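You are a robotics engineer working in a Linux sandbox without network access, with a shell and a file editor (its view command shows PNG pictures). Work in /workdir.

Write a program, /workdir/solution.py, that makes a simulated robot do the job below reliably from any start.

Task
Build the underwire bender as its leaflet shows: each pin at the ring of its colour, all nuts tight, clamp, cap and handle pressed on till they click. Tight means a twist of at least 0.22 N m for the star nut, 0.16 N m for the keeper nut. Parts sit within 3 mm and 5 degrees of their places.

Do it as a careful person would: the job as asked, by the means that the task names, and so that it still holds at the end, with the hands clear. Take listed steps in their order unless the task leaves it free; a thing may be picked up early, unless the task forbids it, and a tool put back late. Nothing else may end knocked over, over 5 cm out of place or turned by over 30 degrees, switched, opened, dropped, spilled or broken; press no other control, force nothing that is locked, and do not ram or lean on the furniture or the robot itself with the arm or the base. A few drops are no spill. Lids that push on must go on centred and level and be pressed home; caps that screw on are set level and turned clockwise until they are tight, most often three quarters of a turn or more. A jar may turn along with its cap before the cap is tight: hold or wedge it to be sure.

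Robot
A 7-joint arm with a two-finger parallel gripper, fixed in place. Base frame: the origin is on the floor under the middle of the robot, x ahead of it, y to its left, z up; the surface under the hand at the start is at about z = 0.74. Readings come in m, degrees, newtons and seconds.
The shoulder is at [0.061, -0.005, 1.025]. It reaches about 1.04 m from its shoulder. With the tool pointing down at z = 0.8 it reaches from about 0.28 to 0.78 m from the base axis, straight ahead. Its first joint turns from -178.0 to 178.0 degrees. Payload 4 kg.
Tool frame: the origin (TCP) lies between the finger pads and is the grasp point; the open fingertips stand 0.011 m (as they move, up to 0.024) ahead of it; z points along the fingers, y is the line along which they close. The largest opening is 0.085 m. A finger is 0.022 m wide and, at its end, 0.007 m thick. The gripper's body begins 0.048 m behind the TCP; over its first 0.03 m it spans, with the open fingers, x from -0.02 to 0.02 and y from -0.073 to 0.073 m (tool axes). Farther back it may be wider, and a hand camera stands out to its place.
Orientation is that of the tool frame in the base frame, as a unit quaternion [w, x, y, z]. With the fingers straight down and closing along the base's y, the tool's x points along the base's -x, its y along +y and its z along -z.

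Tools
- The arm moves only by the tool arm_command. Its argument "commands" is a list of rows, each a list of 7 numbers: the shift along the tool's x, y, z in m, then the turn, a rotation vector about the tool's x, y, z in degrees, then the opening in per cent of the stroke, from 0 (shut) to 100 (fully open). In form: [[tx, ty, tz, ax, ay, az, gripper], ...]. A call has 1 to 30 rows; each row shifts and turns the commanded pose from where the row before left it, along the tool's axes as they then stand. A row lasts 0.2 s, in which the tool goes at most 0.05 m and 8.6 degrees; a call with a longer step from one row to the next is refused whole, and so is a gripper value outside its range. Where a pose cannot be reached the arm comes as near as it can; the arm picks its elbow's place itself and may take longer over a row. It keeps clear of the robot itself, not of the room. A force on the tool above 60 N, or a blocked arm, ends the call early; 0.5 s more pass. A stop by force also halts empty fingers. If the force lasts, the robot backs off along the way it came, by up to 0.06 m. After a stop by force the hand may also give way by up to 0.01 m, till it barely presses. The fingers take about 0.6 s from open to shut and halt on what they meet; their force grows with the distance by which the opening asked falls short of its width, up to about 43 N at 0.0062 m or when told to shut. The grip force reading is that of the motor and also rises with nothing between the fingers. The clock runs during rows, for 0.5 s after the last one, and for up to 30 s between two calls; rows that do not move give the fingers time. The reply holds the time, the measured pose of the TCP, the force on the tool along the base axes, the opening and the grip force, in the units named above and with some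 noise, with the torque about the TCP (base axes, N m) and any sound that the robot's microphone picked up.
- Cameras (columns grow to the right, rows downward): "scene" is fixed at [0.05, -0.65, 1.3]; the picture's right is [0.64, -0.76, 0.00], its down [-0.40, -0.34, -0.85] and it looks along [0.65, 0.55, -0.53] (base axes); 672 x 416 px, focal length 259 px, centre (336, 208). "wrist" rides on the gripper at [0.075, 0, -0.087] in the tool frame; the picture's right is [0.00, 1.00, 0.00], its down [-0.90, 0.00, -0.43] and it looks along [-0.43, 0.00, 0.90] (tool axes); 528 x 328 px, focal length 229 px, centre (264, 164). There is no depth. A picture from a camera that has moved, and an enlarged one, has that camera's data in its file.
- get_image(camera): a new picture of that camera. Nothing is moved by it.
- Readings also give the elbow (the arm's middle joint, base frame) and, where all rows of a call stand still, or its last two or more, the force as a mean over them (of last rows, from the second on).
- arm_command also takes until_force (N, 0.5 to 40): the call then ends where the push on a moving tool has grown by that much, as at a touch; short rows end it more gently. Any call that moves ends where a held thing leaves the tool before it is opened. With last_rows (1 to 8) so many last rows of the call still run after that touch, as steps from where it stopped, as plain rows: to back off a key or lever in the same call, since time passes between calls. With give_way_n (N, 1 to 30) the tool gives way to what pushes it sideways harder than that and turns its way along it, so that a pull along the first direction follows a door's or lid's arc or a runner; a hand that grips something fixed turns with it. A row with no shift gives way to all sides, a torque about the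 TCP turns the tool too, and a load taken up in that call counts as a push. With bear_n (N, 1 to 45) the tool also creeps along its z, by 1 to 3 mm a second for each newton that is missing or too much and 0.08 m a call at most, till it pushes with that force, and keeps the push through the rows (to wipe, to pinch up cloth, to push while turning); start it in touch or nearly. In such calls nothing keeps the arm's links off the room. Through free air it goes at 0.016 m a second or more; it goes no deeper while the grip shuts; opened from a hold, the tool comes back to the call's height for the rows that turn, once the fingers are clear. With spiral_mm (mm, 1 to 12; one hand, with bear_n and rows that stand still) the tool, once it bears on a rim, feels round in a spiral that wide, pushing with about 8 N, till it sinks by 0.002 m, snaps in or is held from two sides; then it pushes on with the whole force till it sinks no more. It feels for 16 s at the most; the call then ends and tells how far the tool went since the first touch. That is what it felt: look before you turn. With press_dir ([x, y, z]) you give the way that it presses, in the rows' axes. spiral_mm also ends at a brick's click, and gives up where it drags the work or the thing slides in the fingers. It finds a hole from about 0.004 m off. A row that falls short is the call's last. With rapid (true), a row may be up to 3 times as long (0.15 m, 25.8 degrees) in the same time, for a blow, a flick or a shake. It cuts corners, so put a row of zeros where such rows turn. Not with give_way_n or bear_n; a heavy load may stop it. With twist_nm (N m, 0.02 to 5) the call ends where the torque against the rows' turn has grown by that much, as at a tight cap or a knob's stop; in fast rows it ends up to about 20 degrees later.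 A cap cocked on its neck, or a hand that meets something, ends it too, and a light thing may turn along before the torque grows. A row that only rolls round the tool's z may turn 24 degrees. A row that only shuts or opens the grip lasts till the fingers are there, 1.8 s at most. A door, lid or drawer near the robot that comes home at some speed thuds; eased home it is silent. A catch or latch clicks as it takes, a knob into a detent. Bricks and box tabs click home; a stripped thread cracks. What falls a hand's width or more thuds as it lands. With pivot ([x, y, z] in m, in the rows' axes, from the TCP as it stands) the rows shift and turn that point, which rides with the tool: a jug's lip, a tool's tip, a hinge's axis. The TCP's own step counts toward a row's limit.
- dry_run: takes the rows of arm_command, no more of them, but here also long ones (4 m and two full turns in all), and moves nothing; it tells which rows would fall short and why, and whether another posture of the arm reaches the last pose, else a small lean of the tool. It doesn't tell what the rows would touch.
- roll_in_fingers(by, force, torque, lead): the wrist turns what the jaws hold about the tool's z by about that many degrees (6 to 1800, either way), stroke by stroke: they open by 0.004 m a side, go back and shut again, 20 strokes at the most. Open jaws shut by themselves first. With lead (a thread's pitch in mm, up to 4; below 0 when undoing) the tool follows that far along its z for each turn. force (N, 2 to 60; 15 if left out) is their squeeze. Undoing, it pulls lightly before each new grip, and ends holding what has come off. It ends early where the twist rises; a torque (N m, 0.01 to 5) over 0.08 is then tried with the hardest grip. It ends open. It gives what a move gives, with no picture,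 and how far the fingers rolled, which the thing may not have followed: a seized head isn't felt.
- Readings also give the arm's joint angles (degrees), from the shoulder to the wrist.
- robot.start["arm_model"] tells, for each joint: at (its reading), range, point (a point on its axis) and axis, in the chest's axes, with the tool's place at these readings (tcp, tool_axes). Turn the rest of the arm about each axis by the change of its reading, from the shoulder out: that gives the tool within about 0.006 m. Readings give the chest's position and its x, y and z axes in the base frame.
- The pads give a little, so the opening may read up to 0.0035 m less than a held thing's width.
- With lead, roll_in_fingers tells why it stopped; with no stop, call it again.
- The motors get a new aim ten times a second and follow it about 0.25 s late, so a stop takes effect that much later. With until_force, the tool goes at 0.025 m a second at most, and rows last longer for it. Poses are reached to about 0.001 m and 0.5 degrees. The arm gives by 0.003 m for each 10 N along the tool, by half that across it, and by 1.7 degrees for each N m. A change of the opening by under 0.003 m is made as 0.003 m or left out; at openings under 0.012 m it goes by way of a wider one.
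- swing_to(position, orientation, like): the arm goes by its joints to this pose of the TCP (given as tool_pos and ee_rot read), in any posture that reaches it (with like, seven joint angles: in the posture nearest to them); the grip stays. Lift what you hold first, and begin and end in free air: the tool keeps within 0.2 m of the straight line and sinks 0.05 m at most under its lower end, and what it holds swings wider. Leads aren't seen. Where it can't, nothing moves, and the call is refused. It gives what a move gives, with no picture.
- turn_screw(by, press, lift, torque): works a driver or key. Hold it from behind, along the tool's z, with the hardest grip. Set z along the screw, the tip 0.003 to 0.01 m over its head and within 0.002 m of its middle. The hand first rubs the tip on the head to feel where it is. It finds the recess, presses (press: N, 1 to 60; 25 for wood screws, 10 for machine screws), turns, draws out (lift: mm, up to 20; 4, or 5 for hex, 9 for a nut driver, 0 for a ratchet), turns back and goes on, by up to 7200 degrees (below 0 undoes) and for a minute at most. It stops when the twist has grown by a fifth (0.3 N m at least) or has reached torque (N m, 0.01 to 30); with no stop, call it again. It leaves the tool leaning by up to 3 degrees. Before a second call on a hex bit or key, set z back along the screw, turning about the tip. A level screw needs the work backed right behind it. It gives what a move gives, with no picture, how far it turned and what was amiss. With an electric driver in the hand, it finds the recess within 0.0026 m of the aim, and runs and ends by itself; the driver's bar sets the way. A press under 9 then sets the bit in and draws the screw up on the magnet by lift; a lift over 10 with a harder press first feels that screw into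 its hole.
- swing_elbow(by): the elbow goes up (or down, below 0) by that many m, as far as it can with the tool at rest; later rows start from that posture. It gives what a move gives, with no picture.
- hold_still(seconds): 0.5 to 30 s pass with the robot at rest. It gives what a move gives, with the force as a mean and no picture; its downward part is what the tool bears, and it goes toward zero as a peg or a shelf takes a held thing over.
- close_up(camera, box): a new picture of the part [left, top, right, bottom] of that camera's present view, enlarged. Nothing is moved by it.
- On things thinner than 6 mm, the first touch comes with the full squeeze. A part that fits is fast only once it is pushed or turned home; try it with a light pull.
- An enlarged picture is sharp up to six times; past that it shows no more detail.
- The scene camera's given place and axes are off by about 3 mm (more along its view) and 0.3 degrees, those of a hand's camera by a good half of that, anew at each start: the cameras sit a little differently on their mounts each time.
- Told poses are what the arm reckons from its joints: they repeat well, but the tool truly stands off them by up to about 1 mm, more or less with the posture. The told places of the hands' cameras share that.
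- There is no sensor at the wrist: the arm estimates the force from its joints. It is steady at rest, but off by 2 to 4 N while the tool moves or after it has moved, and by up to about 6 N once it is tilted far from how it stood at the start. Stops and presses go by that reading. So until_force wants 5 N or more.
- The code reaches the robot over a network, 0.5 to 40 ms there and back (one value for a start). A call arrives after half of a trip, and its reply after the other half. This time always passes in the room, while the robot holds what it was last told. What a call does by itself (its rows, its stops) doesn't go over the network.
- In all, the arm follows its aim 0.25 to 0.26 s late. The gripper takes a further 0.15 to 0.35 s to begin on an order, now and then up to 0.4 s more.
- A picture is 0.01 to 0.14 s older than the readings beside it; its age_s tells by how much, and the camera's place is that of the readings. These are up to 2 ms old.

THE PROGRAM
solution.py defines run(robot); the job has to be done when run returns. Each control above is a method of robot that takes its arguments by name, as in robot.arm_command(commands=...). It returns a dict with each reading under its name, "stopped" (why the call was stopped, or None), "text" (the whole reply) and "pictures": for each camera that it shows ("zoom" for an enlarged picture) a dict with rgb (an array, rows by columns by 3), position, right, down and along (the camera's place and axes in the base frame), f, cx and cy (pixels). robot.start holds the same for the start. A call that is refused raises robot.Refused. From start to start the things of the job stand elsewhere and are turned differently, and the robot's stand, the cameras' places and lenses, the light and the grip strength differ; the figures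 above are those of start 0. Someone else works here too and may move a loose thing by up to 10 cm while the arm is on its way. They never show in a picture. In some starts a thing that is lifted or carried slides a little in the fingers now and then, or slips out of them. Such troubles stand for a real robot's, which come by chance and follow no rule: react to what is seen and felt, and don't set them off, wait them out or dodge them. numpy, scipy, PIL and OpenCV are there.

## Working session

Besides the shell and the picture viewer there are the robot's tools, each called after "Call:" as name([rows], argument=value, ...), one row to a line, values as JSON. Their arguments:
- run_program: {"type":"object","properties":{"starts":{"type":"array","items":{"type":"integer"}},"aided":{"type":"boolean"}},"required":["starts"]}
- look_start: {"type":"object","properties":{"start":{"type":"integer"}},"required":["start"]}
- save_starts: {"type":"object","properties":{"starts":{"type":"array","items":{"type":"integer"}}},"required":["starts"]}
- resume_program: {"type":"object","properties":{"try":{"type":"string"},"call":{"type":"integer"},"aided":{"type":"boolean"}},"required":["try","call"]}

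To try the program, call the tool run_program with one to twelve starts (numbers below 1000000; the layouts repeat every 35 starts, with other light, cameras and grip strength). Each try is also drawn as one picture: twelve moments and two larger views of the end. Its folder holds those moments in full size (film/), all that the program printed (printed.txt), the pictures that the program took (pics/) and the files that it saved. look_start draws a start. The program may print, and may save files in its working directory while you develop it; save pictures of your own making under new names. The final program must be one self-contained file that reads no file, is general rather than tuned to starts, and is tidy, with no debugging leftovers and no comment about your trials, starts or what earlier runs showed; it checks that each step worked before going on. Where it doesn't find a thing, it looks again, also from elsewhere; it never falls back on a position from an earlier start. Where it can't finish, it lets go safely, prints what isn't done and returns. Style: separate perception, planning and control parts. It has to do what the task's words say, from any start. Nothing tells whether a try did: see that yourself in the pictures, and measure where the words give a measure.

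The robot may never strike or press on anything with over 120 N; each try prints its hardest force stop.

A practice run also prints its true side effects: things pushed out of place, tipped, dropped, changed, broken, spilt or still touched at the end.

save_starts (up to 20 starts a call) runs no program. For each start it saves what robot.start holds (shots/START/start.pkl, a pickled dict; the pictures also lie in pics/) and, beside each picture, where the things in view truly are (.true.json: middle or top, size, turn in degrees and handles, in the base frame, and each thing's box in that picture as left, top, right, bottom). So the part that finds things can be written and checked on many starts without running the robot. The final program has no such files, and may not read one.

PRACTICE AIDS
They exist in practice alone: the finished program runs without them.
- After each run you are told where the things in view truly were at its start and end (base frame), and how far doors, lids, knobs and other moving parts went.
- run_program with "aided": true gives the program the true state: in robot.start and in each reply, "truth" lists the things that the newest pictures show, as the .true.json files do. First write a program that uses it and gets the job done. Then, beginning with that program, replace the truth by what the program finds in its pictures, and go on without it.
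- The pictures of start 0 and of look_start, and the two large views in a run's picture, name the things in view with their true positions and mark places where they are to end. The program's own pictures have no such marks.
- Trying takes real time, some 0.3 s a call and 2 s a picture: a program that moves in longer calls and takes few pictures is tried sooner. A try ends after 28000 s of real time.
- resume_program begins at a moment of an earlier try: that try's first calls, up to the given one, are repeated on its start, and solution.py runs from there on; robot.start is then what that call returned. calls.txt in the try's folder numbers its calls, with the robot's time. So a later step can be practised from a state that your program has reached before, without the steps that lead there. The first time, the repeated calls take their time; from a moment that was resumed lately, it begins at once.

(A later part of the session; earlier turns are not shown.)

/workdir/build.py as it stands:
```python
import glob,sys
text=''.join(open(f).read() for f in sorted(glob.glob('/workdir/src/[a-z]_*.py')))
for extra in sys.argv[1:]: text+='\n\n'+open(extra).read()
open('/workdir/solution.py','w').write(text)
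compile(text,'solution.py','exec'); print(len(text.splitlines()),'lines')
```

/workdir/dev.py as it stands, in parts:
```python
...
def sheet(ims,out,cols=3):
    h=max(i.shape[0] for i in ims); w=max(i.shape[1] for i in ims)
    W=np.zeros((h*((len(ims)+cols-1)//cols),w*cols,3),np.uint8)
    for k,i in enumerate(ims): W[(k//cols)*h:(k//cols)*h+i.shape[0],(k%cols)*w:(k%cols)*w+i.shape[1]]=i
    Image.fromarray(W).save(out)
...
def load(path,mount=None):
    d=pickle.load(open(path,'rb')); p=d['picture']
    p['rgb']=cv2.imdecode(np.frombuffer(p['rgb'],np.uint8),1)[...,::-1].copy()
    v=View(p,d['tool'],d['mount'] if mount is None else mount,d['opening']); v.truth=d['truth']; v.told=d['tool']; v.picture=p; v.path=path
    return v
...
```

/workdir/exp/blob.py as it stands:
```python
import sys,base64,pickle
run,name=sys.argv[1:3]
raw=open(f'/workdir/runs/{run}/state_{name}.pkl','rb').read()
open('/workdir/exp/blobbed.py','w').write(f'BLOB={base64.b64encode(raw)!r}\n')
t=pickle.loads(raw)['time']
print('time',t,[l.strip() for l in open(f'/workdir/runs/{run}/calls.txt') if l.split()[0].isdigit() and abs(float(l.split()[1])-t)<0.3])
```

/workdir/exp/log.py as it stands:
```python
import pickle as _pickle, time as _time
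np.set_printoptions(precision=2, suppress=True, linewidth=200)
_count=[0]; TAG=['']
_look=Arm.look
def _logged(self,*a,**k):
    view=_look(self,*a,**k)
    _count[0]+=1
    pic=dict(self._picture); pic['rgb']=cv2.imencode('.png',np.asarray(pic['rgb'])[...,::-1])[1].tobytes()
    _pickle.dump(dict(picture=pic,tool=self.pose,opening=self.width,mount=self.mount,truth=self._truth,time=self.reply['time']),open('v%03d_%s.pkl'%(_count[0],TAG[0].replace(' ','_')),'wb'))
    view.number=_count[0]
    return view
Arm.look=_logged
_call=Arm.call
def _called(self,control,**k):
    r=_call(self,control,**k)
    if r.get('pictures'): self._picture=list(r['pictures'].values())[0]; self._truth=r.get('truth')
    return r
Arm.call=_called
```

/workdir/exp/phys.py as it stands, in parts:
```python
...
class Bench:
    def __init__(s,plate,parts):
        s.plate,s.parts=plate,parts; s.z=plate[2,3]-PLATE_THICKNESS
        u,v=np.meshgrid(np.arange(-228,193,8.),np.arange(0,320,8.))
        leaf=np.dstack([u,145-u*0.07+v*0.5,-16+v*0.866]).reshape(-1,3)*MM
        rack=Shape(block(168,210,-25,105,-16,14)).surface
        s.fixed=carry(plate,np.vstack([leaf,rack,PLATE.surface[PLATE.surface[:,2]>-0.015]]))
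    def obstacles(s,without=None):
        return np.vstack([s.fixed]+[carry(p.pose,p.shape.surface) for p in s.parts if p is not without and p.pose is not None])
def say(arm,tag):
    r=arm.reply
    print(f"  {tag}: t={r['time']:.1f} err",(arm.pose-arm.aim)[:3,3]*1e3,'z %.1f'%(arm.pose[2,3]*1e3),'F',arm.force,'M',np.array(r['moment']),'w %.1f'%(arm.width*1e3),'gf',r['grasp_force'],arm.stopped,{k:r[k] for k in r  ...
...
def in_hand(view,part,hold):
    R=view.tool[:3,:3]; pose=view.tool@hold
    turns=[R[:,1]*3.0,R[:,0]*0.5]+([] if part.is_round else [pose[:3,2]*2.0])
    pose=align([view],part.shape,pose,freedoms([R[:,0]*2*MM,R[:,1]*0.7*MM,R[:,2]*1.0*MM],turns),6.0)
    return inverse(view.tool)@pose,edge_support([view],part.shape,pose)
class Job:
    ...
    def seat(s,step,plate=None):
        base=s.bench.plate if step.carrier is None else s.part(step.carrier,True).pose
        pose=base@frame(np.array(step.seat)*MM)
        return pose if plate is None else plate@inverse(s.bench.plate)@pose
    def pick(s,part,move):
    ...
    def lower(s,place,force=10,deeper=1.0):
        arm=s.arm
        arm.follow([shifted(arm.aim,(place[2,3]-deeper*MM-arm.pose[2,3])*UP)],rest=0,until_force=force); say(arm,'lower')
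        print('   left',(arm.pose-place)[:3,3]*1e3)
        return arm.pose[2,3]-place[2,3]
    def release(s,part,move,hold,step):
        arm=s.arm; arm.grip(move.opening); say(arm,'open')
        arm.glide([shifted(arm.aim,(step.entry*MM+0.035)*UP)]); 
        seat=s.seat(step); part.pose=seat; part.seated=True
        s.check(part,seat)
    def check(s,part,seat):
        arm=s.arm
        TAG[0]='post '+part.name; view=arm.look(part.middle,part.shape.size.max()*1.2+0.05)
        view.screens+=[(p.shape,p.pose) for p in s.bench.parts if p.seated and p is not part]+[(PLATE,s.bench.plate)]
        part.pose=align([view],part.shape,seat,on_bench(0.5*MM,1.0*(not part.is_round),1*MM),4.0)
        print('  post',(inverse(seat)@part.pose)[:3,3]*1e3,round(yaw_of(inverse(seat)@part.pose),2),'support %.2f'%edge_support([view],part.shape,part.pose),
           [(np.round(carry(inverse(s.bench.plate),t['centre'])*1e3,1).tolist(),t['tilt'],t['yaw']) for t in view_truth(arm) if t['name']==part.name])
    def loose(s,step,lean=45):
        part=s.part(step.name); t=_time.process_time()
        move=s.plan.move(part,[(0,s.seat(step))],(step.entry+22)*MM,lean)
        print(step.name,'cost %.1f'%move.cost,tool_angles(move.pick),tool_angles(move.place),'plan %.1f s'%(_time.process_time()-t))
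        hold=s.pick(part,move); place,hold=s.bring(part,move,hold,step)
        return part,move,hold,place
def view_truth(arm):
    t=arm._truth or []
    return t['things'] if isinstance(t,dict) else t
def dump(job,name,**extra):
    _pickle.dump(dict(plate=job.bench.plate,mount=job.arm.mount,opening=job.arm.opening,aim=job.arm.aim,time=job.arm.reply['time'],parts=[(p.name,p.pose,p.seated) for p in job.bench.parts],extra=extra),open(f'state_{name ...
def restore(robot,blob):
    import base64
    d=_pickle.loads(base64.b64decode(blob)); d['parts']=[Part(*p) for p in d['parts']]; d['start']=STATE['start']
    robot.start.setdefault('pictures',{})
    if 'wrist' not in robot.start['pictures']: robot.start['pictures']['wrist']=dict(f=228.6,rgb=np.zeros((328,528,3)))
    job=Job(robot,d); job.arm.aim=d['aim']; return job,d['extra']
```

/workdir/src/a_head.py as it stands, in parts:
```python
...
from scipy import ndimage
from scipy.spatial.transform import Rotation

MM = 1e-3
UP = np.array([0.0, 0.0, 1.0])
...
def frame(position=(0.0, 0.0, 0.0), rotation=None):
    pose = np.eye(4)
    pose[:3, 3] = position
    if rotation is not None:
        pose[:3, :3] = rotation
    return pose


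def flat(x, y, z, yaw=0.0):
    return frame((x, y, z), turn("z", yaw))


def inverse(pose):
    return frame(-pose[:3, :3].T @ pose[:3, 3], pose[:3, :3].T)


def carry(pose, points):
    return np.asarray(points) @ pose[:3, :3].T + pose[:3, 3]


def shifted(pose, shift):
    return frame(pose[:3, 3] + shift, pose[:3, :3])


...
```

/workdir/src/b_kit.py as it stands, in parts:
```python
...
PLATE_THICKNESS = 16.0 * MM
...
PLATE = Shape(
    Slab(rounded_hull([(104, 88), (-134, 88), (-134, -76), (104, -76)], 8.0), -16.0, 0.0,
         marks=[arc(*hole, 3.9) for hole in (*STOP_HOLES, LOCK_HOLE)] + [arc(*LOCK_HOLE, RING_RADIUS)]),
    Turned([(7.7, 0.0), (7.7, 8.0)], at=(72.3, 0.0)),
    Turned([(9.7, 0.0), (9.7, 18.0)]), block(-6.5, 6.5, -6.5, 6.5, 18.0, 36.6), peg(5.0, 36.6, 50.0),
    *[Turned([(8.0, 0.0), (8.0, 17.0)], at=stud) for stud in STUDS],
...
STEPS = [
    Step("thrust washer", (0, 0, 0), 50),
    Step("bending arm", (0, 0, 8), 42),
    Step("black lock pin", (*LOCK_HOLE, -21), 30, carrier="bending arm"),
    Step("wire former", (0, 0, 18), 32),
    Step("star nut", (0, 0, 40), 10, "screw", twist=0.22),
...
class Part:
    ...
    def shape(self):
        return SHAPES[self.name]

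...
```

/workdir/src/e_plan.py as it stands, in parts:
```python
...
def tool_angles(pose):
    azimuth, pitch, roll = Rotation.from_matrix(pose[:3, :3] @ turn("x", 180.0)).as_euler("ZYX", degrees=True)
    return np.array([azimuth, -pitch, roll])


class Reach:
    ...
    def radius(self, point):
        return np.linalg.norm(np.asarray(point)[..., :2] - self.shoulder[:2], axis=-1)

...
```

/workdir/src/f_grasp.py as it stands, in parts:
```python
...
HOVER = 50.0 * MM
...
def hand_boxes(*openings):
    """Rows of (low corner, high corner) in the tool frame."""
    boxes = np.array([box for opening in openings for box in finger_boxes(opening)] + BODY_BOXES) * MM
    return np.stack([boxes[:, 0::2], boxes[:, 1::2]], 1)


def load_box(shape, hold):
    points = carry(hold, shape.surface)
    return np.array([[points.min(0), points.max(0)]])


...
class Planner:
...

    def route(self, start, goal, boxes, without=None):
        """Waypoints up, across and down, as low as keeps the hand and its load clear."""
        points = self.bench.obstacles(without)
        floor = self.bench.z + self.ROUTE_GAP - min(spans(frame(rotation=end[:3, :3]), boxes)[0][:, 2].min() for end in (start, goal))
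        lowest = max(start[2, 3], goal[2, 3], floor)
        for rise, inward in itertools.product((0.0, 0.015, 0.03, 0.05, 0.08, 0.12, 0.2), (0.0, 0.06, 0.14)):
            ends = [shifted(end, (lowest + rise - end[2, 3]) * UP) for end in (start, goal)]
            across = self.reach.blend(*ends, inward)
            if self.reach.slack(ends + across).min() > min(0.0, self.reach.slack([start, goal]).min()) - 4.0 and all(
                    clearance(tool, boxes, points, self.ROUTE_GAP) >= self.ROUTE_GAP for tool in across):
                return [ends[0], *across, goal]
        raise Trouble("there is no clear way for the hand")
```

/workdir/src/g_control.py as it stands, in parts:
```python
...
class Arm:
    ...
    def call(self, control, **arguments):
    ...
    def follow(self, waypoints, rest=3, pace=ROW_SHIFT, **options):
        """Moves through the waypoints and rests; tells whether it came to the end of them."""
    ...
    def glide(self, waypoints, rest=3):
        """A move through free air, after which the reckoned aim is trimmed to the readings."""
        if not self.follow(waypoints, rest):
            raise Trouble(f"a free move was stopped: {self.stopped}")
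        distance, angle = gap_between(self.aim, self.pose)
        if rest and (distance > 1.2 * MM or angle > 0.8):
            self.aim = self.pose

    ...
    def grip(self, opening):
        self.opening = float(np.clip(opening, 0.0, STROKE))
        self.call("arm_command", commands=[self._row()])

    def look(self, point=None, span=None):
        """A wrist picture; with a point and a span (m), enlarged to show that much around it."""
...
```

Call:
run_program(starts=[0], aided=true)

```text
start 0: the program ran to its end; ended at 94 s after 66 calls; force stops 0; side effects: none; picture: runs/012_start0/film.png
truly, at the start (base frame, m): thrust washer middle [0.404, 0.273, 0.744], turned 179.0 degrees; bending arm middle [0.593, 0.4, 0.757], turned -18.0 degrees; black lock pin middle [0.439, 0.053, 0.766], turned -93.0 degrees; green stop pin middle [0.609, 0.003, 0.78], turned -90.0 degrees; wire former middle [0.692, 0.537, 0.751], turned -14.0 degrees; bending roller middle [0.534, 0.493, 0.747], turned -14.0 degrees; guide roller middle [0.44, -0.046, 0.747], turned -10.0 degrees; guide roller middle [0.478, 0.041, 0.747], turned -73.0 degrees; guide roller middle [0.438, 0.114, 0.747], turned -163.0 degrees; keeper plate middle [0.722, -0.105, 0.744], turned -58.0 degrees; star nut middle [0.534, 0.566, 0.749], turned 176.0 degrees; wire clamp middle [0.458, 0.455, 0.748], turned 13.0 degrees; roller cap middle [0.587, 0.575, 0.746], turned 52.0 degrees; arm handle middle [0.625, -0.05, 0.752], turned 128.0 degrees; keeper nut middle [0.511, -0.132, 0.749], turned 98.0 degrees; keeper nut middle [0.648, -0.138, 0.749], turned -113.0 degrees
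truly, at the end (base frame, m): bending arm middle [0.569, 0.128, 0.781], turned -90.0 degrees; black lock pin middle [0.569, 0.094, 0.772], turned -59.0 degrees; green stop pin middle [0.609, 0.003, 0.78], turned -90.0 degrees; wire former middle [0.569, 0.18, 0.785], turned -90.0 degrees; guide roller middle [0.44, -0.046, 0.747], turned -10.0 degrees; guide roller middle [0.478, 0.041, 0.747], turned -73.0 degrees; guide roller middle [0.438, 0.114, 0.747], turned -163.0 degrees; keeper plate middle [0.722, -0.105, 0.744], turned -58.0 degrees; star nut middle [0.534, 0.566, 0.749], turned 176.0 degrees; arm handle middle [0.625, -0.05, 0.752], turned 128.0 degrees; keeper nut middle [0.511, -0.132, 0.749], turned 98.0 degrees; keeper nut middle [0.648, -0.138, 0.749], turned -113.0 degrees; underwire bender leaflet middle [0.81, 0.199, 0.873], turned -93.0 degrees; yellow plug middle [0.625, -0.225, 0.747], turned -90.0 degrees
7 None 
  in hand [ 0.2   0.53 -0.55] [-0.02  0.19 -0.35] support 0.85 w 0.0259
  plate [ 0.11 -0.48  0.21] support 0.85
   trim 1 [ 0.14  0.26 -0.02] 0.28
  lower: t=45.4 err [-0.88  0.19  1.95] z 790.7 F [ 0.7 -1.2  5. ] M [0.12 0.44 0.1 ] w 25.9 gf 42.7 None 
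   left [-0.14 -0.16  0.92]
  open: t=47.2 err [-0.88  0.19  1.95] z 790.7 F [ 1.7 -1.   2.1] M [0.15 0.4  0.08] w 34.1 gf 0.0 None {'mean force': [1.65, -1.03, 2.01]}
  post [0.5  0.16 0.55] -0.11 support 0.86 [([64.2, -1.0, 25.5], 0, -90.0)]
black lock pin cost 0.1 [10. -0. -0.] [43.02  0.    0.  ] plan 0.0 s
  seen [ 1.05  0.73 -0.21] 0.0 support 0.72
  down: t=56.5 err [-0.15 -0.93 -0.25] z 797.5 F [1.4 0.7 1.6] M [-0.06  0.24 -0.14] w 24.0 gf 0.0 None {'mean force': [1.51, 0.67, 1.51]}
  grip: t=57.6 err [-0.15 -0.93 -0.25] z 797.5 F [1.4 0.8 1.7] M [-0.06  0.24 -0.14] w 15.6 gf 42.8 None {'mean force': [1.43, 0.77, 1.66]}
  lift: t=58.7 err [ 0.45 -0.23  0.15] z 847.9 F [0.6 1.  1. ] M [-0.02  0.12  0.04] w 15.6 gf 42.7 None 
  in hand [-1.09 -0.33  0.64] [ 0.76 -0.18 -0.  ] support 0.69 w 0.0156
  plate [-0.06 -0.54 -0.01] support 0.84
   trim 2 [-0.15 -0.82  0.61] 0.38
  lower: t=67.6 err [-0.69 -1.03  0.67] z 802.2 F [ 2.1 -0.3  3.3] M [-0.03  0.46  0.04] w 15.6 gf 42.8 None 
   left [-0.45 -0.28  0.29]
  open: t=68.7 err [ 0.21 -0.53 -0.73] z 800.8 F [2.1 0.3 0. ] M [-0.12  0.37 -0.02] w 24.5 gf 0.1 None {'mean force': [2.15, -0.05, 1.09]}
  post [ 0.23 -0.18  0.02] 0.0 support 0.75 [([98.2, -1.1, 16.5], 0, -59.0)]
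wire former cost 7.0 [40. 20. -0.] [-35.87  20.     0.  ] plan 0.0 s
  seen [0.33 1.   0.18] 0.16 support 0.84
  down: t=77.9 err [ 0.17 -0.61 -0.89] z 776.7 F [2.  0.7 1.5] M [-0.09  0.35  0.1 ] w 40.3 gf 0.0 None {'mean force': [1.56, 0.61, 1.72]}
  grip: t=79.0 err [-0.03 -0.41 -0.59] z 777.0 F [1.9 1.1 2.4] M [-0.17  0.43  0.1 ] w 31.9 gf 43.1 None {'mean force': [1.71, 0.87, 2.04]}
  lift: t=80.3 err [-0.03 -0.81 -0.29] z 827.3 F [ 1.6 -1.  -2.2] M [0.16 0.27 0.14] w 31.9 gf 43.2 None 
  in hand [-0.15  0.09 -0.1 ] [-0.04  0.31  0.04] support 0.78 w 0.0319
  plate [0.08 0.04 0.14] support 0.76
   trim 2 [ 0.5  -0.06  0.76] 0.21
  lower: t=91.0 err [ 0.21 -0.08  0.68] z 810.9 F [ 1.3 -0.6  3.9] M [0.08 0.45 0.04] w 31.9 gf 42.6 None 
   left [ 0.3  -0.04  0.44]
  open: t=92.1 err [-0.19 -0.38 -0.72] z 809.5 F [ 1.6 -0.1  2.5] M [0.04 0.41 0.  ] w 40.1 gf 0.1 None {'mean force': [1.38, -0.39, 3.29]}
  post [0.02 0.34 0.9 ] -0.16 support 0.90 [([12.2, -0.9, 29.5], 0, -90.0)]
```

```bash
cd /workdir; head -32 runs/012_start0/printed.txt; cat > exp/show.py <<'E'
from dev import *
run=sys.argv[1]; pat=sys.argv[2] if len(sys.argv)>2 else ''; cols=int(sys.argv[3]) if len(sys.argv)>3 else 4; sc=float(sys.argv[4]) if len(sys.argv)>4 else 0.8
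import re
ims=[]
for f in sorted(glob.glob(f'runs/{run}/v*.pkl')):
    if re.search(pat,f.split('/')[-1]):
        im=cv2.resize(load(f).rgb.astype(np.uint8),None,fx=sc,fy=sc,interpolation=cv2.INTER_AREA); cv2.putText(im,f.split('/')[-1][:-4],(3,12),0,0.42,(255,0,255)); ims.append(im)
sheet(ims,'v/a.png',cols); print(len(ims))
E
python3 exp/show.py 012_start0
```

```text
thrust washer cost 0.0 [40. -0. -0.] [21.13  0.    0.  ] plan 0.0 s
  seen [ 1.08  0.74 -0.18] 0.0 support 0.81
  down: t=16.1 err [ 0.92  0.06 -0.06] z 764.2 F [ 2.5 -1.1  2.1] M [0.18 0.47 0.  ] w 46.1 gf 0.0 None {'mean force': [2.41, -1.08, 1.94]}
  grip: t=17.7 err [0.92 0.16 0.14] z 764.4 F [ 2.4 -0.9  1.9] M [0.16 0.44 0.01] w 36.5 gf 42.8 None {'mean force': [2.39, -0.95, 1.95]}
  lift: t=18.6 err [ 0.92 -0.04  0.54] z 814.8 F [0.3 0.5 1.1] M [-0.05  0.1  -0.06] w 36.5 gf 42.0 None 
  in hand [-0.54  0.1   0.91] [ 0.1 -0.5 -0. ] support 0.74 w 0.0365
  plate [-0.12 -0.18  0.19] support 0.83
   trim 1 [-0.04  0.05  0.01] 0.17
  lower: t=26.2 err [ 0.57 -1.2   0.59] z 780.8 F [1.2 0.6 2.7] M [0.   0.27 0.08] w 36.5 gf 42.2 None 
   left [-0.16 -0.35 -0.41]
  open: t=27.3 err [ 0.67 -1.1  -0.71] z 779.5 F [1.8 0.4 2.2] M [0.03 0.3  0.08] w 46.3 gf 0.0 None {'mean force': [1.49, 0.56, 2.84]}
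  post [ 0.34  0.32 -0.39] 0.0 support 0.73 [([1.2, -0.9, 4.5], 0, 166.0)]
bending arm cost 1.4 [-18.  -0.  -0.] [-89.87  -0.     0.  ] plan 0.0 s
  seen [-0.01  1.49 -0.13] -0.02 support 0.88
  down: t=35.3 err [0.53 0.34 1.15] z 766.8 F [0.9 0.8 1.5] M [0.   0.23 0.03] w 34.3 gf 0.0 None {'mean force': [0.79, 0.85, 1.39]}
  grip: t=36.5 err [0.63 0.44 1.25] z 766.9 F [1.4 0.9 1.4] M [0.01 0.33 0.03] w 25.9 gf 42.5 None {'mean force': [1.12, 0.9, 1.37]}
  lift: t=37.4 err [ 0.13 -0.06  0.65] z 816.3 F [ 0.7  0.2 -1.4] M [-0.05  0.19  0.03] w 25.9 gf 42.7 None 
  in hand [ 0.2   0.53 -0.55] [-0.02  0.19 -0.35] support 0.85 w 0.0259
  plate [ 0.11 -0.48  0.21] support 0.85
   trim 1 [ 0.14  0.26 -0.02] 0.28
  lower: t=45.4 err [-0.88  0.19  1.95] z 790.7 F [ 0.7 -1.2  5. ] M [0.12 0.44 0.1 ] w 25.9 gf 42.7 None 
   left [-0.14 -0.16  0.92]
  open: t=47.2 err [-0.88  0.19  1.95] z 790.7 F [ 1.7 -1.   2.1] M [0.15 0.4  0.08] w 34.1 gf 0.0 None {'mean force': [1.65, -1.03, 2.01]}
  post [0.5  0.16 0.55] -0.11 support 0.86 [([64.2, -1.0, 25.5], 0, -90.0)]
black lock pin cost 0.1 [10. -0. -0.] [43.02  0.    0.  ] plan 0.0 s
  seen [ 1.05  0.73 -0.21] 0.0 support 0.72
  down: t=56.5 err [-0.15 -0.93 -0.25] z 797.5 F [1.4 0.7 1.6] M [-0.06  0.24 -0.14] w 24.0 gf 0.0 None {'mean force': [1.51, 0.67, 1.51]}
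  grip: t=57.6 err [-0.15 -0.93 -0.25] z 797.5 F [1.4 0.8 1.7] M [-0.06  0.24 -0.14] w 15.6 gf 42.8 None {'mean force': [1.43, 0.77, 1.66]}
  lift: t=58.7 err [ 0.45 -0.23  0.15] z 847.9 F [0.6 1.  1. ] M [-0.02  0.12  0.04] w 15.6 gf 42.7 None 
  in hand [-1.09 -0.33  0.64] [ 0.76 -0.18 -0.  ] support 0.69 w 0.0156
  plate [-0.06 -0.54 -0.01] support 0.84
   trim 2 [-0.15 -0.82  0.61] 0.38
16
```

View /workdir/v/a.png

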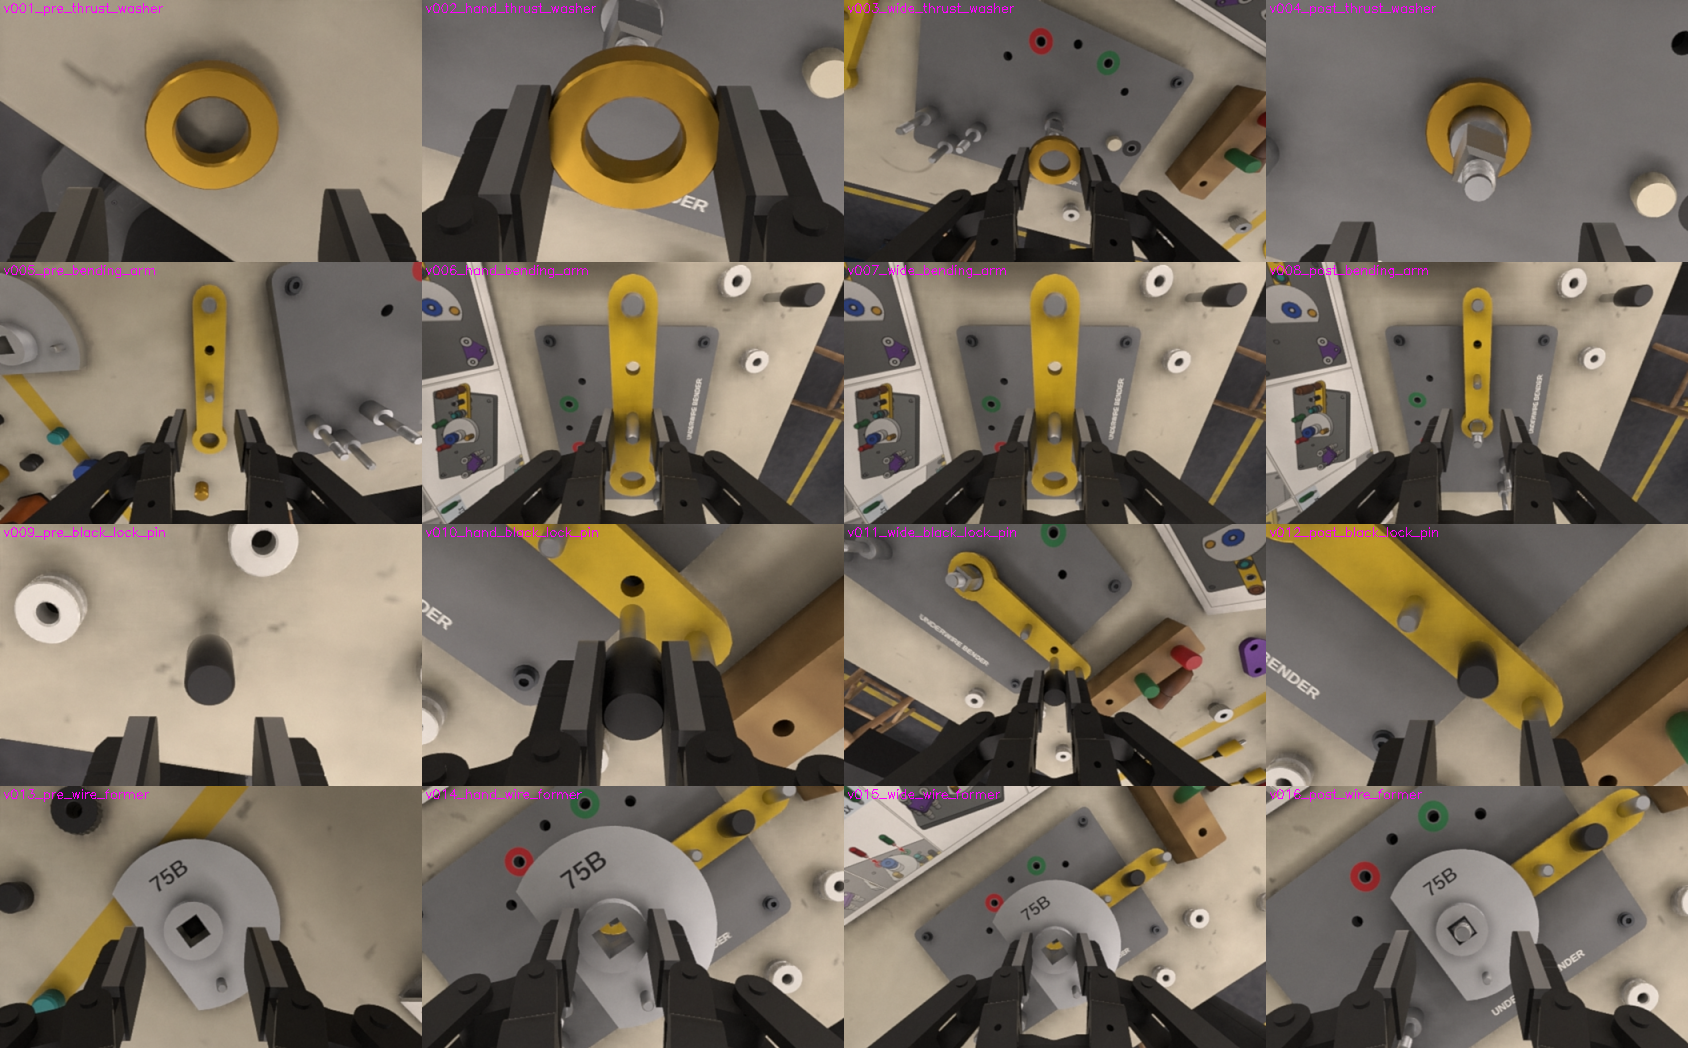

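```bash
cd /workdir && python3 exp/blob.py 012_start0 former; cat > exp/p2.py <<'E'
def run(robot):
    job,_=restore(robot,BLOB); arm=job.arm
    step=STEPS[4]
    part,move,hold,place=job.loose(step,0)
    job.lower(place,6)
    arm.call('hold_still',seconds=0.5); say(arm,'still')
    dump(job,'nut',place=place,hold=hold)
    TAG[0]='set'; arm.look(carry(arm.pose@hold,part.shape.middle),0.08)
    for k in range(6):
        r=arm.call('roll_in_fingers',by=360,force=15,torque=0.3,lead=1.5); print(r['text'][-420:] if k==0 else r['text'][:200]); arm.aim=arm.pose; say(arm,'roll'); print('  ',np.array(arm.joints),(arm.pose-place)[:3,3]*1e3)
        TAG[0]='roll'; arm.look(carry(arm.pose@hold,part.shape.middle),0.08)
        print([(np.round(carry(inverse(job.bench.plate),t['centre'])*1e3,1).tolist(),t['tilt'],t['yaw']) for t in view_truth(arm) if t['name']==part.name])
        if arm.stopped: break
E
python3 build.py exp/log.py exp/phys.py exp/state0.py exp/blobbed.py exp/p2.py
```

```text
time 93.6 ['65 93.6 s arm_command', '66 93.6 s close_up']
1120 lines
```

Call:
resume_program(try="012_start0", call=66, aided=true)

```text
start 0: the program crashed; ended at 94 s after 0 calls; force stops 0; side effects: none; picture: runs/013_start0/film.png
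truly, at the start (base frame, m): thrust washer middle [0.404, 0.273, 0.744], turned 179.0 degrees; bending arm middle [0.593, 0.4, 0.757], turned -18.0 degrees; black lock pin middle [0.439, 0.053, 0.766], turned -93.0 degrees; green stop pin middle [0.609, 0.003, 0.78], turned -90.0 degrees; wire former middle [0.692, 0.537, 0.751], turned -14.0 degrees; bending roller middle [0.534, 0.493, 0.747], turned -14.0 degrees; guide roller middle [0.44, -0.046, 0.747], turned -10.0 degrees; guide roller middle [0.478, 0.041, 0.747], turned -73.0 degrees; guide roller middle [0.438, 0.114, 0.747], turned -163.0 degrees; keeper plate middle [0.722, -0.105, 0.744], turned -58.0 degrees; star nut middle [0.534, 0.566, 0.749], turned 176.0 degrees; wire clamp middle [0.458, 0.455, 0.748], turned 13.0 degrees; roller cap middle [0.587, 0.575, 0.746], turned 52.0 degrees; arm handle middle [0.625, -0.05, 0.752], turned 128.0 degrees; keeper nut middle [0.511, -0.132, 0.749], turned 98.0 degrees; keeper nut middle [0.648, -0.138, 0.749], turned -113.0 degrees
truly, at the end (base frame, m): bending arm middle [0.569, 0.128, 0.781], turned -90.0 degrees; black lock pin middle [0.569, 0.094, 0.772], turned -59.0 degrees; green stop pin middle [0.609, 0.003, 0.78], turned -90.0 degrees; wire former middle [0.569, 0.18, 0.785], turned -90.0 degrees; guide roller middle [0.44, -0.046, 0.747], turned -10.0 degrees; guide roller middle [0.478, 0.041, 0.747], turned -73.0 degrees; guide roller middle [0.438, 0.114, 0.747], turned -163.0 degrees; keeper plate middle [0.722, -0.105, 0.744], turned -58.0 degrees; star nut middle [0.534, 0.566, 0.749], turned 176.0 degrees; arm handle middle [0.625, -0.05, 0.752], turned 128.0 degrees; keeper nut middle [0.511, -0.132, 0.749], turned 98.0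 degrees; keeper nut middle [0.648, -0.138, 0.749], turned -113.0 degrees; underwire bender leaflet middle [0.81, 0.199, 0.873], turned -93.0 degrees; yellow plug middle [0.625, -0.225, 0.747], turned -90.0 degrees
Traceback (most recent call last):
  File "solution.py", line 1111, in run
    part,move,hold,place=job.loose(step,0)
                         ~~~~~~~~~^^^^^^^^
  File "solution.py", line 1086, in loose
    print(step.name,'cost %.1f'%move.cost,tool_angles(move.pick),tool_angles(move.place),'plan %.1f s'%(_time.process_time()-t))
                                ^^^^^^^^^
AttributeError: 'NoneType' object has no attribute 'cost'
```

```bash
cd /workdir && python3 - <<'E'
s=open('src/f_grasp.py').read()
s=s.replace('''    def route(self''','''    def spots(self, part):
        """(cost, point) of a few free places on the bench where the arm works at ease."""
        grid = np.mgrid[-0.36:0.36:0.012, -0.2:0.12:0.012].reshape(2, -1).T
        points = carry(self.bench.plate, np.column_stack([grid, np.full(len(grid), -PLATE_THICKNESS)]))
        room = cKDTree(self.bench.obstacles(part)[:, :2]).query(points[:, :2], distance_upper_bound=0.2)[0]
        room = np.minimum(room, 0.2) - part.shape.size.max() / 2.0
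        costs = (np.maximum(0.045 - room, 0.0) / 0.01) ** 2 + np.linalg.norm(points - part.middle, axis=1) / 0.2
        costs += (np.maximum(np.abs(self.reach.radius(points) - 0.5) - 0.08, 0.0) / 0.02) ** 2
        costs[room < 0.012] = np.inf
        found = []
        while len(found) < 4 and costs.min() < np.inf:
            index = costs.argmin()
            found.append((costs[index], points[index]))
            costs[np.linalg.norm(points - points[index], axis=1) < 0.06] = np.inf
        return found

    def standing(self, part):
        """Goals that stand a part upright on a free place."""
        yaws = [0.0] if part.is_round else np.arange(0.0, 360.0, 15.0)
        middle = frame(-part.shape.middle * (1.0, 1.0, 0.0))
        return [(cost, flat(*point, yaw) @ middle) for cost, point in self.spots(part) for yaw in yaws]

    def route(self''')
open('src/f_grasp.py','w').write(s)
s=open('src/a_head.py').read()
s=s.replace("from scipy.spatial.transform","from scipy.spatial import cKDTree\nfrom scipy.spatial.transform")
open('src/a_head.py','w').write(s)
s=open('exp/phys.py').read()
s=s.replace("rack,PLATE","rack,np.column_stack([np.arange(-0.6,0.6,0.005),np.full(240,-0.215),np.full(240,-0.016)]),PLATE")
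s=s.replace('''        print(step.name,'cost''','''        if move is None:
            move=s.plan.move(part,s.plan.standing(part),HOVER,55)
            print(step.name,'stage cost %.1f'%move.cost,tool_angles(move.pick),tool_angles(move.place),move.place[:3,3],'plan %.1f s'%(_time.process_time()-t))
            hold=s.pick(part,move); goal=move.place@move.hold; arm=s.arm
            arm.glide(s.plan.route(arm.aim,shifted(move.place,0.03*UP),np.vstack([hand_boxes(arm.width),load_box(part.shape,hold)]),part))
            TAG[0]='hand '+part.name; view=arm.look(carry(arm.pose@hold,part.shape.middle),part.shape.size.max()*1.1+0.015)
            new,sup=in_hand(view,part,hold); print('  in hand',(new-hold)[:3,3]*1e3,np.degrees(Rotation.from_matrix(new[:3,:3]@hold[:3,:3].T).as_rotvec()),'support %.2f'%sup,'w',arm.width)
            place=goal@inverse(new); arm.glide([shifted(place,0.008*UP)],rest=0); s.lower(place,6); arm.grip(move.opening); part.pose=goal
            arm.glide([shifted(arm.aim,HOVER*UP)],rest=0)
            move=s.plan.move(part,[(0,s.seat(step))],(step.entry+22)*MM,lean)
        print(step.name,'cost''')
open('exp/phys.py','w').write(s)
E
python3 build.py exp/log.py exp/phys.py exp/state0.py exp/blobbed.py exp/p2.py
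```

```text
1153 lines
```

Call:
resume_program(try="012_start0", call=66, aided=true)

```text
start 0: the program ran to its end; ended at 309 s after 37 calls; force stops 0; side effects: none; picture: runs/014_start0/film.png
truly, at the start (base frame, m): thrust washer middle [0.404, 0.273, 0.744], turned 179.0 degrees; bending arm middle [0.593, 0.4, 0.757], turned -18.0 degrees; black lock pin middle [0.439, 0.053, 0.766], turned -93.0 degrees; green stop pin middle [0.609, 0.003, 0.78], turned -90.0 degrees; wire former middle [0.692, 0.537, 0.751], turned -14.0 degrees; bending roller middle [0.534, 0.493, 0.747], turned -14.0 degrees; guide roller middle [0.44, -0.046, 0.747], turned -10.0 degrees; guide roller middle [0.478, 0.041, 0.747], turned -73.0 degrees; guide roller middle [0.438, 0.114, 0.747], turned -163.0 degrees; keeper plate middle [0.722, -0.105, 0.744], turned -58.0 degrees; star nut middle [0.534, 0.566, 0.749], turned 176.0 degrees; wire clamp middle [0.458, 0.455, 0.748], turned 13.0 degrees; roller cap middle [0.587, 0.575, 0.746], turned 52.0 degrees; arm handle middle [0.625, -0.05, 0.752], turned 128.0 degrees; keeper nut middle [0.511, -0.132, 0.749], turned 98.0 degrees; keeper nut middle [0.648, -0.138, 0.749], turned -113.0 degrees
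truly, at the end (base frame, m): bending arm middle [0.569, 0.128, 0.781], turned -90.0 degrees; black lock pin middle [0.569, 0.094, 0.772], turned -59.0 degrees; wire former middle [0.569, 0.18, 0.785], turned -90.0 degrees; guide roller middle [0.44, -0.046, 0.747], turned -10.0 degrees; guide roller middle [0.478, 0.041, 0.747], turned -73.0 degrees; guide roller middle [0.438, 0.114, 0.747], turned -163.0 degrees; keeper plate middle [0.722, -0.105, 0.744], turned -58.0 degrees; star nut middle [0.569, 0.191, 0.805], turned 163.0 degrees; arm handle middle [0.625, -0.05, 0.752], turned 128.0 degrees; keeper nut middle [0.511, -0.132, 0.749], turned 98.0 degrees; keeper nut middle [0.648, -0.138, 0.749], turned -113.0 degrees; underwire bender leaflet middle [0.81, 0.199, 0.873], turned -93.0 degrees; yellow plug middle [0.625, -0.225, 0.747], turned -90.0 degrees; end stop middle [0.494, 0.625, 0.747], turned -90.0 degrees
 3}
   [  44.    48.7   42.4   84.1  -35.2   60.3 -154.1] [-0.37 -0.15  6.79]
[([1.2, -0.9, 56.5], 0, 152.0)]
time: 178.6
tool_pos: [0.5694, 0.1917, 0.8332]
ee_rot: [0.007, -0.169, 0.985, -0.004]
force: [1.0, 1.7, 1.2]
mean force: [1.11, 1.61, 1.12]
moment: [-0.31, 0.11, -0.03]
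grip_width: 0.0504
grasp_force:
  roll: t=178.6 err [0. 0. 0.] z 833.2 F [1.  1.7 1.2] M [-0.31  0.11 -0.03] w 50.4 gf 0.0 None {'mean force': [1.11, 1.61, 1.12], 'fingers rolled': 360.0, 'strokes': 3}
   [  44.1   48.6   42.3   84.5  -35.1   59.9 -154.5] [-1.47 -0.55  5.89]
[([1.2, -0.9, 55.5], 0, 154.0)]
time: 211.2
tool_pos: [0.5695, 0.1917, 0.8322]
ee_rot: [0.005, -0.169, 0.986, -0.002]
force: [1.6, 0.5, 1.7]
mean force: [1.75, 0.46, 1.75]
moment: [-0.11, 0.19, -0.05]
grip_width: 0.0499
grasp_force:
  roll: t=211.2 err [0. 0. 0.] z 832.2 F [1.6 0.5 1.7] M [-0.11  0.19 -0.05] w 49.9 gf 0.1 None {'mean force': [1.75, 0.46, 1.75], 'fingers rolled': 360.0, 'strokes': 3}
   [  43.7   48.7   41.9   84.4  -35.2   59.9 -154.5] [-1.37 -0.55  4.89]
[([1.2, -0.9, 53.5], 0, 156.0)]
time: 243.8
tool_pos: [0.5696, 0.1916, 0.8311]
ee_rot: [0.003, -0.17, 0.985, 0.0]
force: [2.0, 0.9, 3.6]
mean force: [1.99, 0.98, 3.52]
moment: [-0.1, 0.4, 0.02]
grip_width: 0.0497
grasp_force: 0.0
jo
  roll: t=243.8 err [0. 0. 0.] z 831.1 F [2.  0.9 3.6] M [-0.1   0.4   0.02] w 49.7 gf 0.0 None {'mean force': [1.99, 0.98, 3.52], 'fingers rolled': 360.0, 'strokes': 3}
   [  43.3   48.8   41.5   84.   -35.1   60.3 -154.4] [-1.27 -0.65  3.79]
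[([1.2, -0.9, 52.5], 0, 162.0)]
time: 276.4
tool_pos: [0.5699, 0.1916, 0.8307]
ee_rot: [0.0, -0.169, 0.986, 0.002]
force: [0.9, -0.4, 2.1]
mean force: [0.94, -0.28, 2.06]
moment: [-0.01, 0.27, 0.05]
grip_width: 0.0485
grasp_force: 0
  roll: t=276.4 err [0. 0. 0.] z 830.7 F [ 0.9 -0.4  2.1] M [-0.01  0.27  0.05] w 48.5 gf 0.1 None {'mean force': [0.94, -0.28, 2.06], 'fingers rolled': 360.0, 'strokes': 3}
   [  43.    49.    41.3   83.7  -35.1   60.7 -154.4] [-0.97 -0.65  3.39]
[([1.2, -0.9, 51.5], 0, 162.0)]
time: 308.9
tool_pos: [0.5702, 0.1916, 0.8301]
ee_rot: [0.0, -0.169, 0.986, 0.004]
force: [1.1, -0.8, 1.4]
mean force: [1.11, -0.75, 1.28]
moment: [0.15, 0.2, 0.02]
grip_width: 0.0485
grasp_force: 0.1
  roll: t=308.9 err [0. 0. 0.] z 830.1 F [ 1.1 -0.8  1.4] M [0.15 0.2  0.02] w 48.5 gf 0.1 None {'mean force': [1.11, -0.75, 1.28], 'fingers rolled': 360.0, 'strokes': 3}
   [  42.6   48.9   41.    83.7  -35.2   60.6 -154.2] [-0.67 -0.65  2.79]
[([1.2, -0.9, 49.5], 0, 163.0)]
```

```bash
cd /workdir; head -42 runs/014_start0/printed.txt; cat runs/014_start0/calls.txt | tail -42 | tr '\n' ';'; python3 exp/show.py 014_start0
```

```text
star nut stage cost 2.4 [50. 10. -0.] [44. 10. -0.] [0.45 0.38 0.77] plan 0.1 s
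  seen [-0.48  0.9  -0.24] 0.0 support 0.80
  down: t=101.5 err [ 0.01 -0.04 -0.29] z 771.0 F [ 1.  -0.1  1.2] M [-0.03  0.36  0.11] w 40.1 gf 0.1 None {'mean force': [1.0, 0.13, 1.33]}
  grip: t=102.6 err [ 0.11 -0.04  0.01] z 771.3 F [ 1.  -0.1  1.2] M [-0.04  0.34  0.11] w 34.1 gf 43.2 None {'mean force': [0.95, -0.12, 1.27]}
  lift: t=103.5 err [-0.29 -0.74  0.01] z 821.3 F [0.7 1.  0.7] M [-0.13  0.17  0.06] w 34.1 gf 42.9 None 
  in hand [-0.97  0.11  0.6 ] [ 0.04 -1.48  0.  ] support 0.76 w 0.0341
  lower: t=107.5 err [0.16 0.76 1.13] z 771.3 F [1.8 0.  3.4] M [-0.02  0.27  0.07] w 34.1 gf 43.4 None 
   left [ 0.16  0.76 -0.48]
star nut cost 0.0 [40. -0. -0.] [20.13  0.    0.  ] plan 0.3 s
  seen [-0.38  0.69 -0.1 ] 0.0 support 0.74
  down: t=115.0 err [0.61 0.28 0.71] z 770.1 F [1.3 0.  1.4] M [-0.07  0.28  0.  ] w 40.8 gf 0.0 None {'mean force': [1.24, 0.02, 1.19]}
  grip: t=116.1 err [0.61 0.28 0.91] z 770.3 F [1.3 0.1 1.7] M [-0.08  0.29  0.  ] w 34.1 gf 42.8 None {'mean force': [1.3, 0.02, 1.54]}
  lift: t=117.0 err [0.11 0.08 0.91] z 820.3 F [0.8 0.7 0.6] M [-0.19  0.2   0.03] w 34.1 gf 43.3 None 
  in hand [-1.02  0.12  0.74] [-0.06 -0.96  0.  ] support 0.70 w 0.0341
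  plate [-0.05 -0.42  0.15] support 0.85
   trim 0 [ 0.27 -0.05  0.11] 0.21
  lower: t=122.1 err [0. 0. 0.] z 835.4 F [ 0.1 -0.7  1.6] M [0.03 0.04 0.04] w 33.6 gf 42.8 stopped in row 1: the force on the tool changed by as much as was asked; the commanded pose now lies on the row's line, as far along as the tool got {'stopped in row 1': "the force on the tool changed by as much as was asked; the commanded pose now lies on the row's line, as far along as the tool got"}
   left [-0.87 -0.25  8.09]
  still: t=123.2 err [0. 0. 0.] z 835.4 F [-1.8 -2.1  1.8] M [0.07 0.05 0.06] w 33.6 gf 42.8 None {'mean force': [-1.1, -1.66, 1.68]}
ool_pos: [0.5705, 0.1921, 0.8341]
ee_rot: [0.006, -0.174, 0.985, -0.003]
force: [0.7, 0.9, 1.2]
mean force: [0.71, 0.75, 1.04]
moment: [-0.21, 0.15, -0.11]
grip_width: 0.0504
grasp_force: 0.0
joint angles: [44.0, 48.7, 42.4, 84.1, -35.2, 60.3, -154.1]
elbow: [0.2941, 0.217, 1.2989]
chest position: [0.0001, 0.0001, 1.0247]
chest axes: [[1.0, 0.0, 0.0], [0.0, 1.0, 0.0], [0.0, 0.0, 1.0]]
fingers rolled: 360.0
strokes: 3
  roll: t=145.7 err [0. 0. 0.] z 834.1 F [0.7 0.9 1.2] M [-0.21  0.15 -0.11] w 50.4 gf 0.0 None {'mean force': [0.71, 0.75, 1.04], 'fingers rolled': 360.0, 'strokes': 3}
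   [  44.    48.7   42.4   84.1  -35.2   60.3 -154.1] [-0.37 -0.15  6.79]
[([1.2, -0.9, 56.5], 0, 152.0)]
time: 178.6
tool_pos: [0.5694, 0.1917, 0.8332]
ee_rot: [0.007, -0.169, 0.985, -0.004]
force: [1.0, 1.7, 1.2]
mean force: [1.11, 1.61, 1.12]
moment: [-0.31, 0.11, -0.03]
grip_width: 0.0504
62 89.0 s arm_command;63 91.0 s arm_command;64 92.1 s arm_command;65 93.6 s arm_command;66 93.6 s close_up;67 97.6 s arm_command;68 97.6 s close_up;69 99.5 s arm_command;70 101.5 s arm_command;71 102.6 s arm_command;72 103.5 s arm_command;73 105.9 s arm_command;74 105.9 s close_up;75 106.6 s arm_command;76 107.5 s arm_command;77 108.7 s arm_command;78 109.6 s arm_command;79 111.3 s arm_command;80 111.3 s close_up;81 113.1 s arm_command;82 115.0 s arm_command;83 116.1 s arm_command;84 117.0 s arm_command;85 119.5 s arm_command;86 119.6 s close_up;87 119.6 s get_image;88 121.0 s arm_command;89 122.1 s arm_command;90 123.2 s hold_still;91 123.2 s close_up;92 145.7 s roll_in_fingers;93 145.8 s close_up;94 178.6 s roll_in_fingers;95 178.6 s close_up;96 211.2 s roll_in_fingers;97 211.2 s close_up;98 243.8 s roll_in_fingers;99 243.8 s close_up;100 276.4 s roll_in_fingers;101 276.4 s close_up;102 308.9 s roll_in_fingers;103 308.9 s close_up;12
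```

View /workdir/v/a.png

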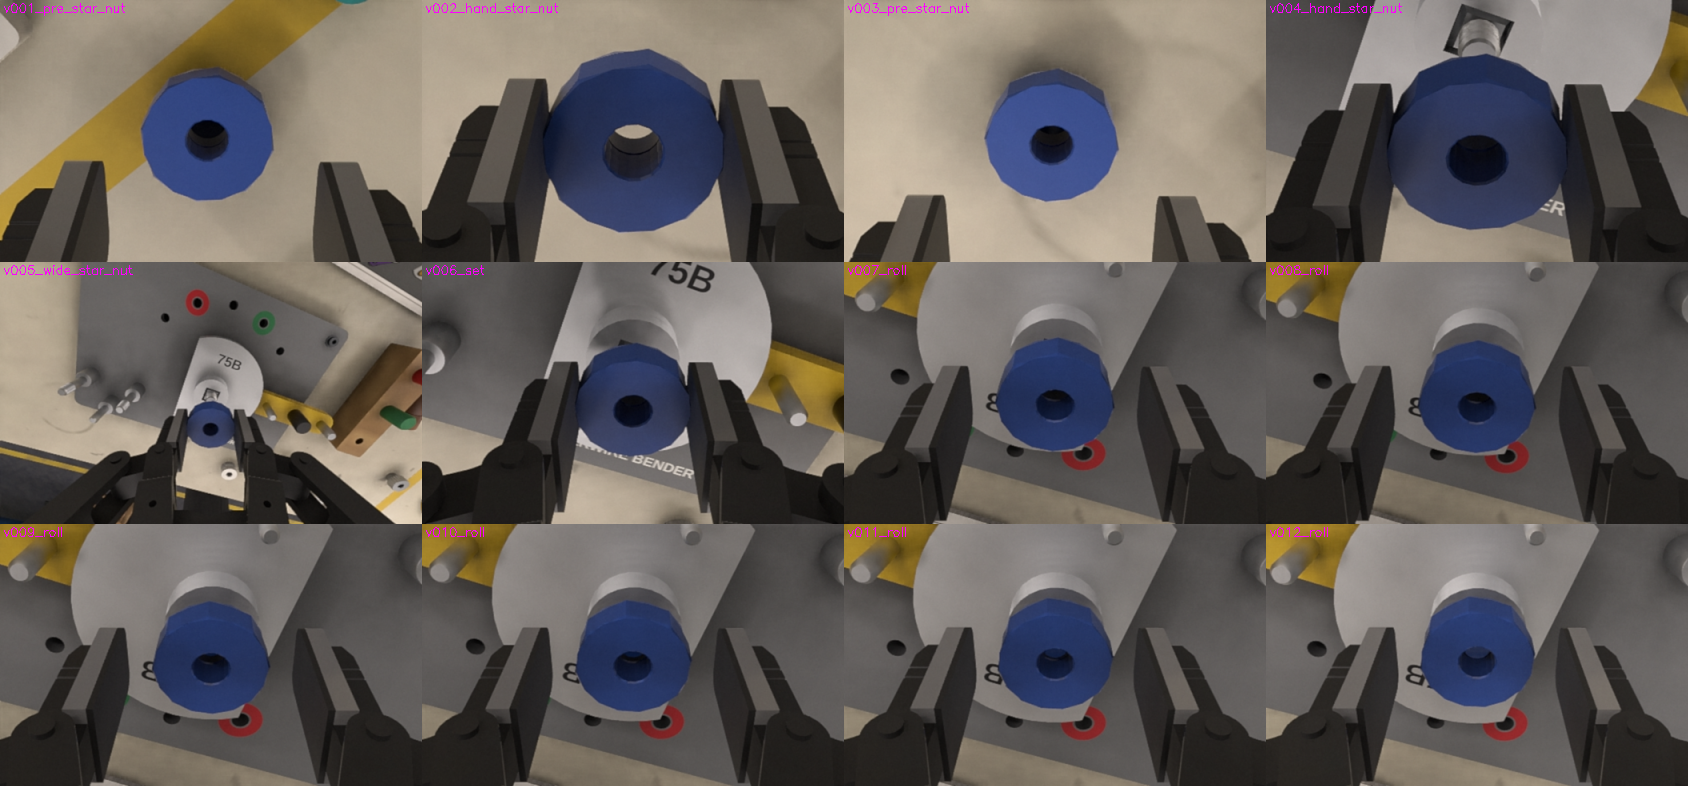

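```bash
cd /workdir && python3 exp/blob.py 014_start0 nut; cat > exp/p3.py <<'E'
def tr(job,name): print('   truth',[(np.round(carry(inverse(job.bench.plate),t['centre'])*1e3,1).tolist(),t['tilt'],t['yaw']) for t in view_truth(job.arm) if t['name']==name])
def screw(job,part,by,lead,torque):
    arm=job.arm
    for k in range(3):
        r=arm.call('roll_in_fingers',by=by,force=15,torque=torque,lead=lead); print('   ',[l for l in r['text'].split('\n') if l.split(':')[0] not in ('time','tool_pos','ee_rot','force','mean force','chest position','chest axes','elbow')]); arm.aim=arm.pose; arm.opening=arm.width; say(arm,'roll')
        TAG[0]='roll'; arm.look(carry(arm.pose,(0,0,0.015)),0.08); tr(job,part.name)
        if r['fingers rolled']<by-5: break
        by=360
def run(robot):
    job,ex=restore(robot,BLOB); arm=job.arm; arm.aim=arm.pose; arm.opening=arm.width
    step=STEPS[4]; part=job.part('star nut')
    screw(job,part,720,1.5,0.3)
    arm.glide([shifted(arm.aim,0.045*UP)]); part.pose=job.seat(step); part.seated=True; job.check(part,part.pose); dump(job,'star')
    for n,step in list(enumerate(STEPS))[5:]:
        part,move,hold,place=job.loose(step,{'screw':0,'press':10,'loose':45}[step.fit])
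        left=job.lower(place,7); dump(job,f'touch{n}',place=place,hold=hold)
        if step.fit=='press':
            for k in range(8):
                arm.follow([shifted(arm.aim,-1.5*MM*UP)],rest=2); say(arm,'push'); print('     left',(arm.pose-place)[:3,3]*1e3)
                if arm.force[2]>36: break
            TAG[0]='pushed'; arm.look(carry(arm.pose,(0,0,0.015)),0.08); tr(job,part.name)
            arm.follow([shifted(arm.aim,(arm.pose[2,3]-arm.aim[2,3]+arm.force[2]*0.2*MM)*UP)],rest=2); say(arm,'ease')
        elif step.fit=='screw':
            screw(job,part,1800,1.25,0.22)
        elif left>3*MM:
            print('STUCK'); TAG[0]='stuck'; arm.look(); return
        job.release(part,move,hold,step); dump(job,f'done{n}')
E
python3 build.py exp/log.py exp/phys.py exp/state0.py exp/blobbed.py exp/p3.py
```

```text
time 123.2 ['90 123.2 s hold_still', '91 123.2 s close_up']
1167 lines
```

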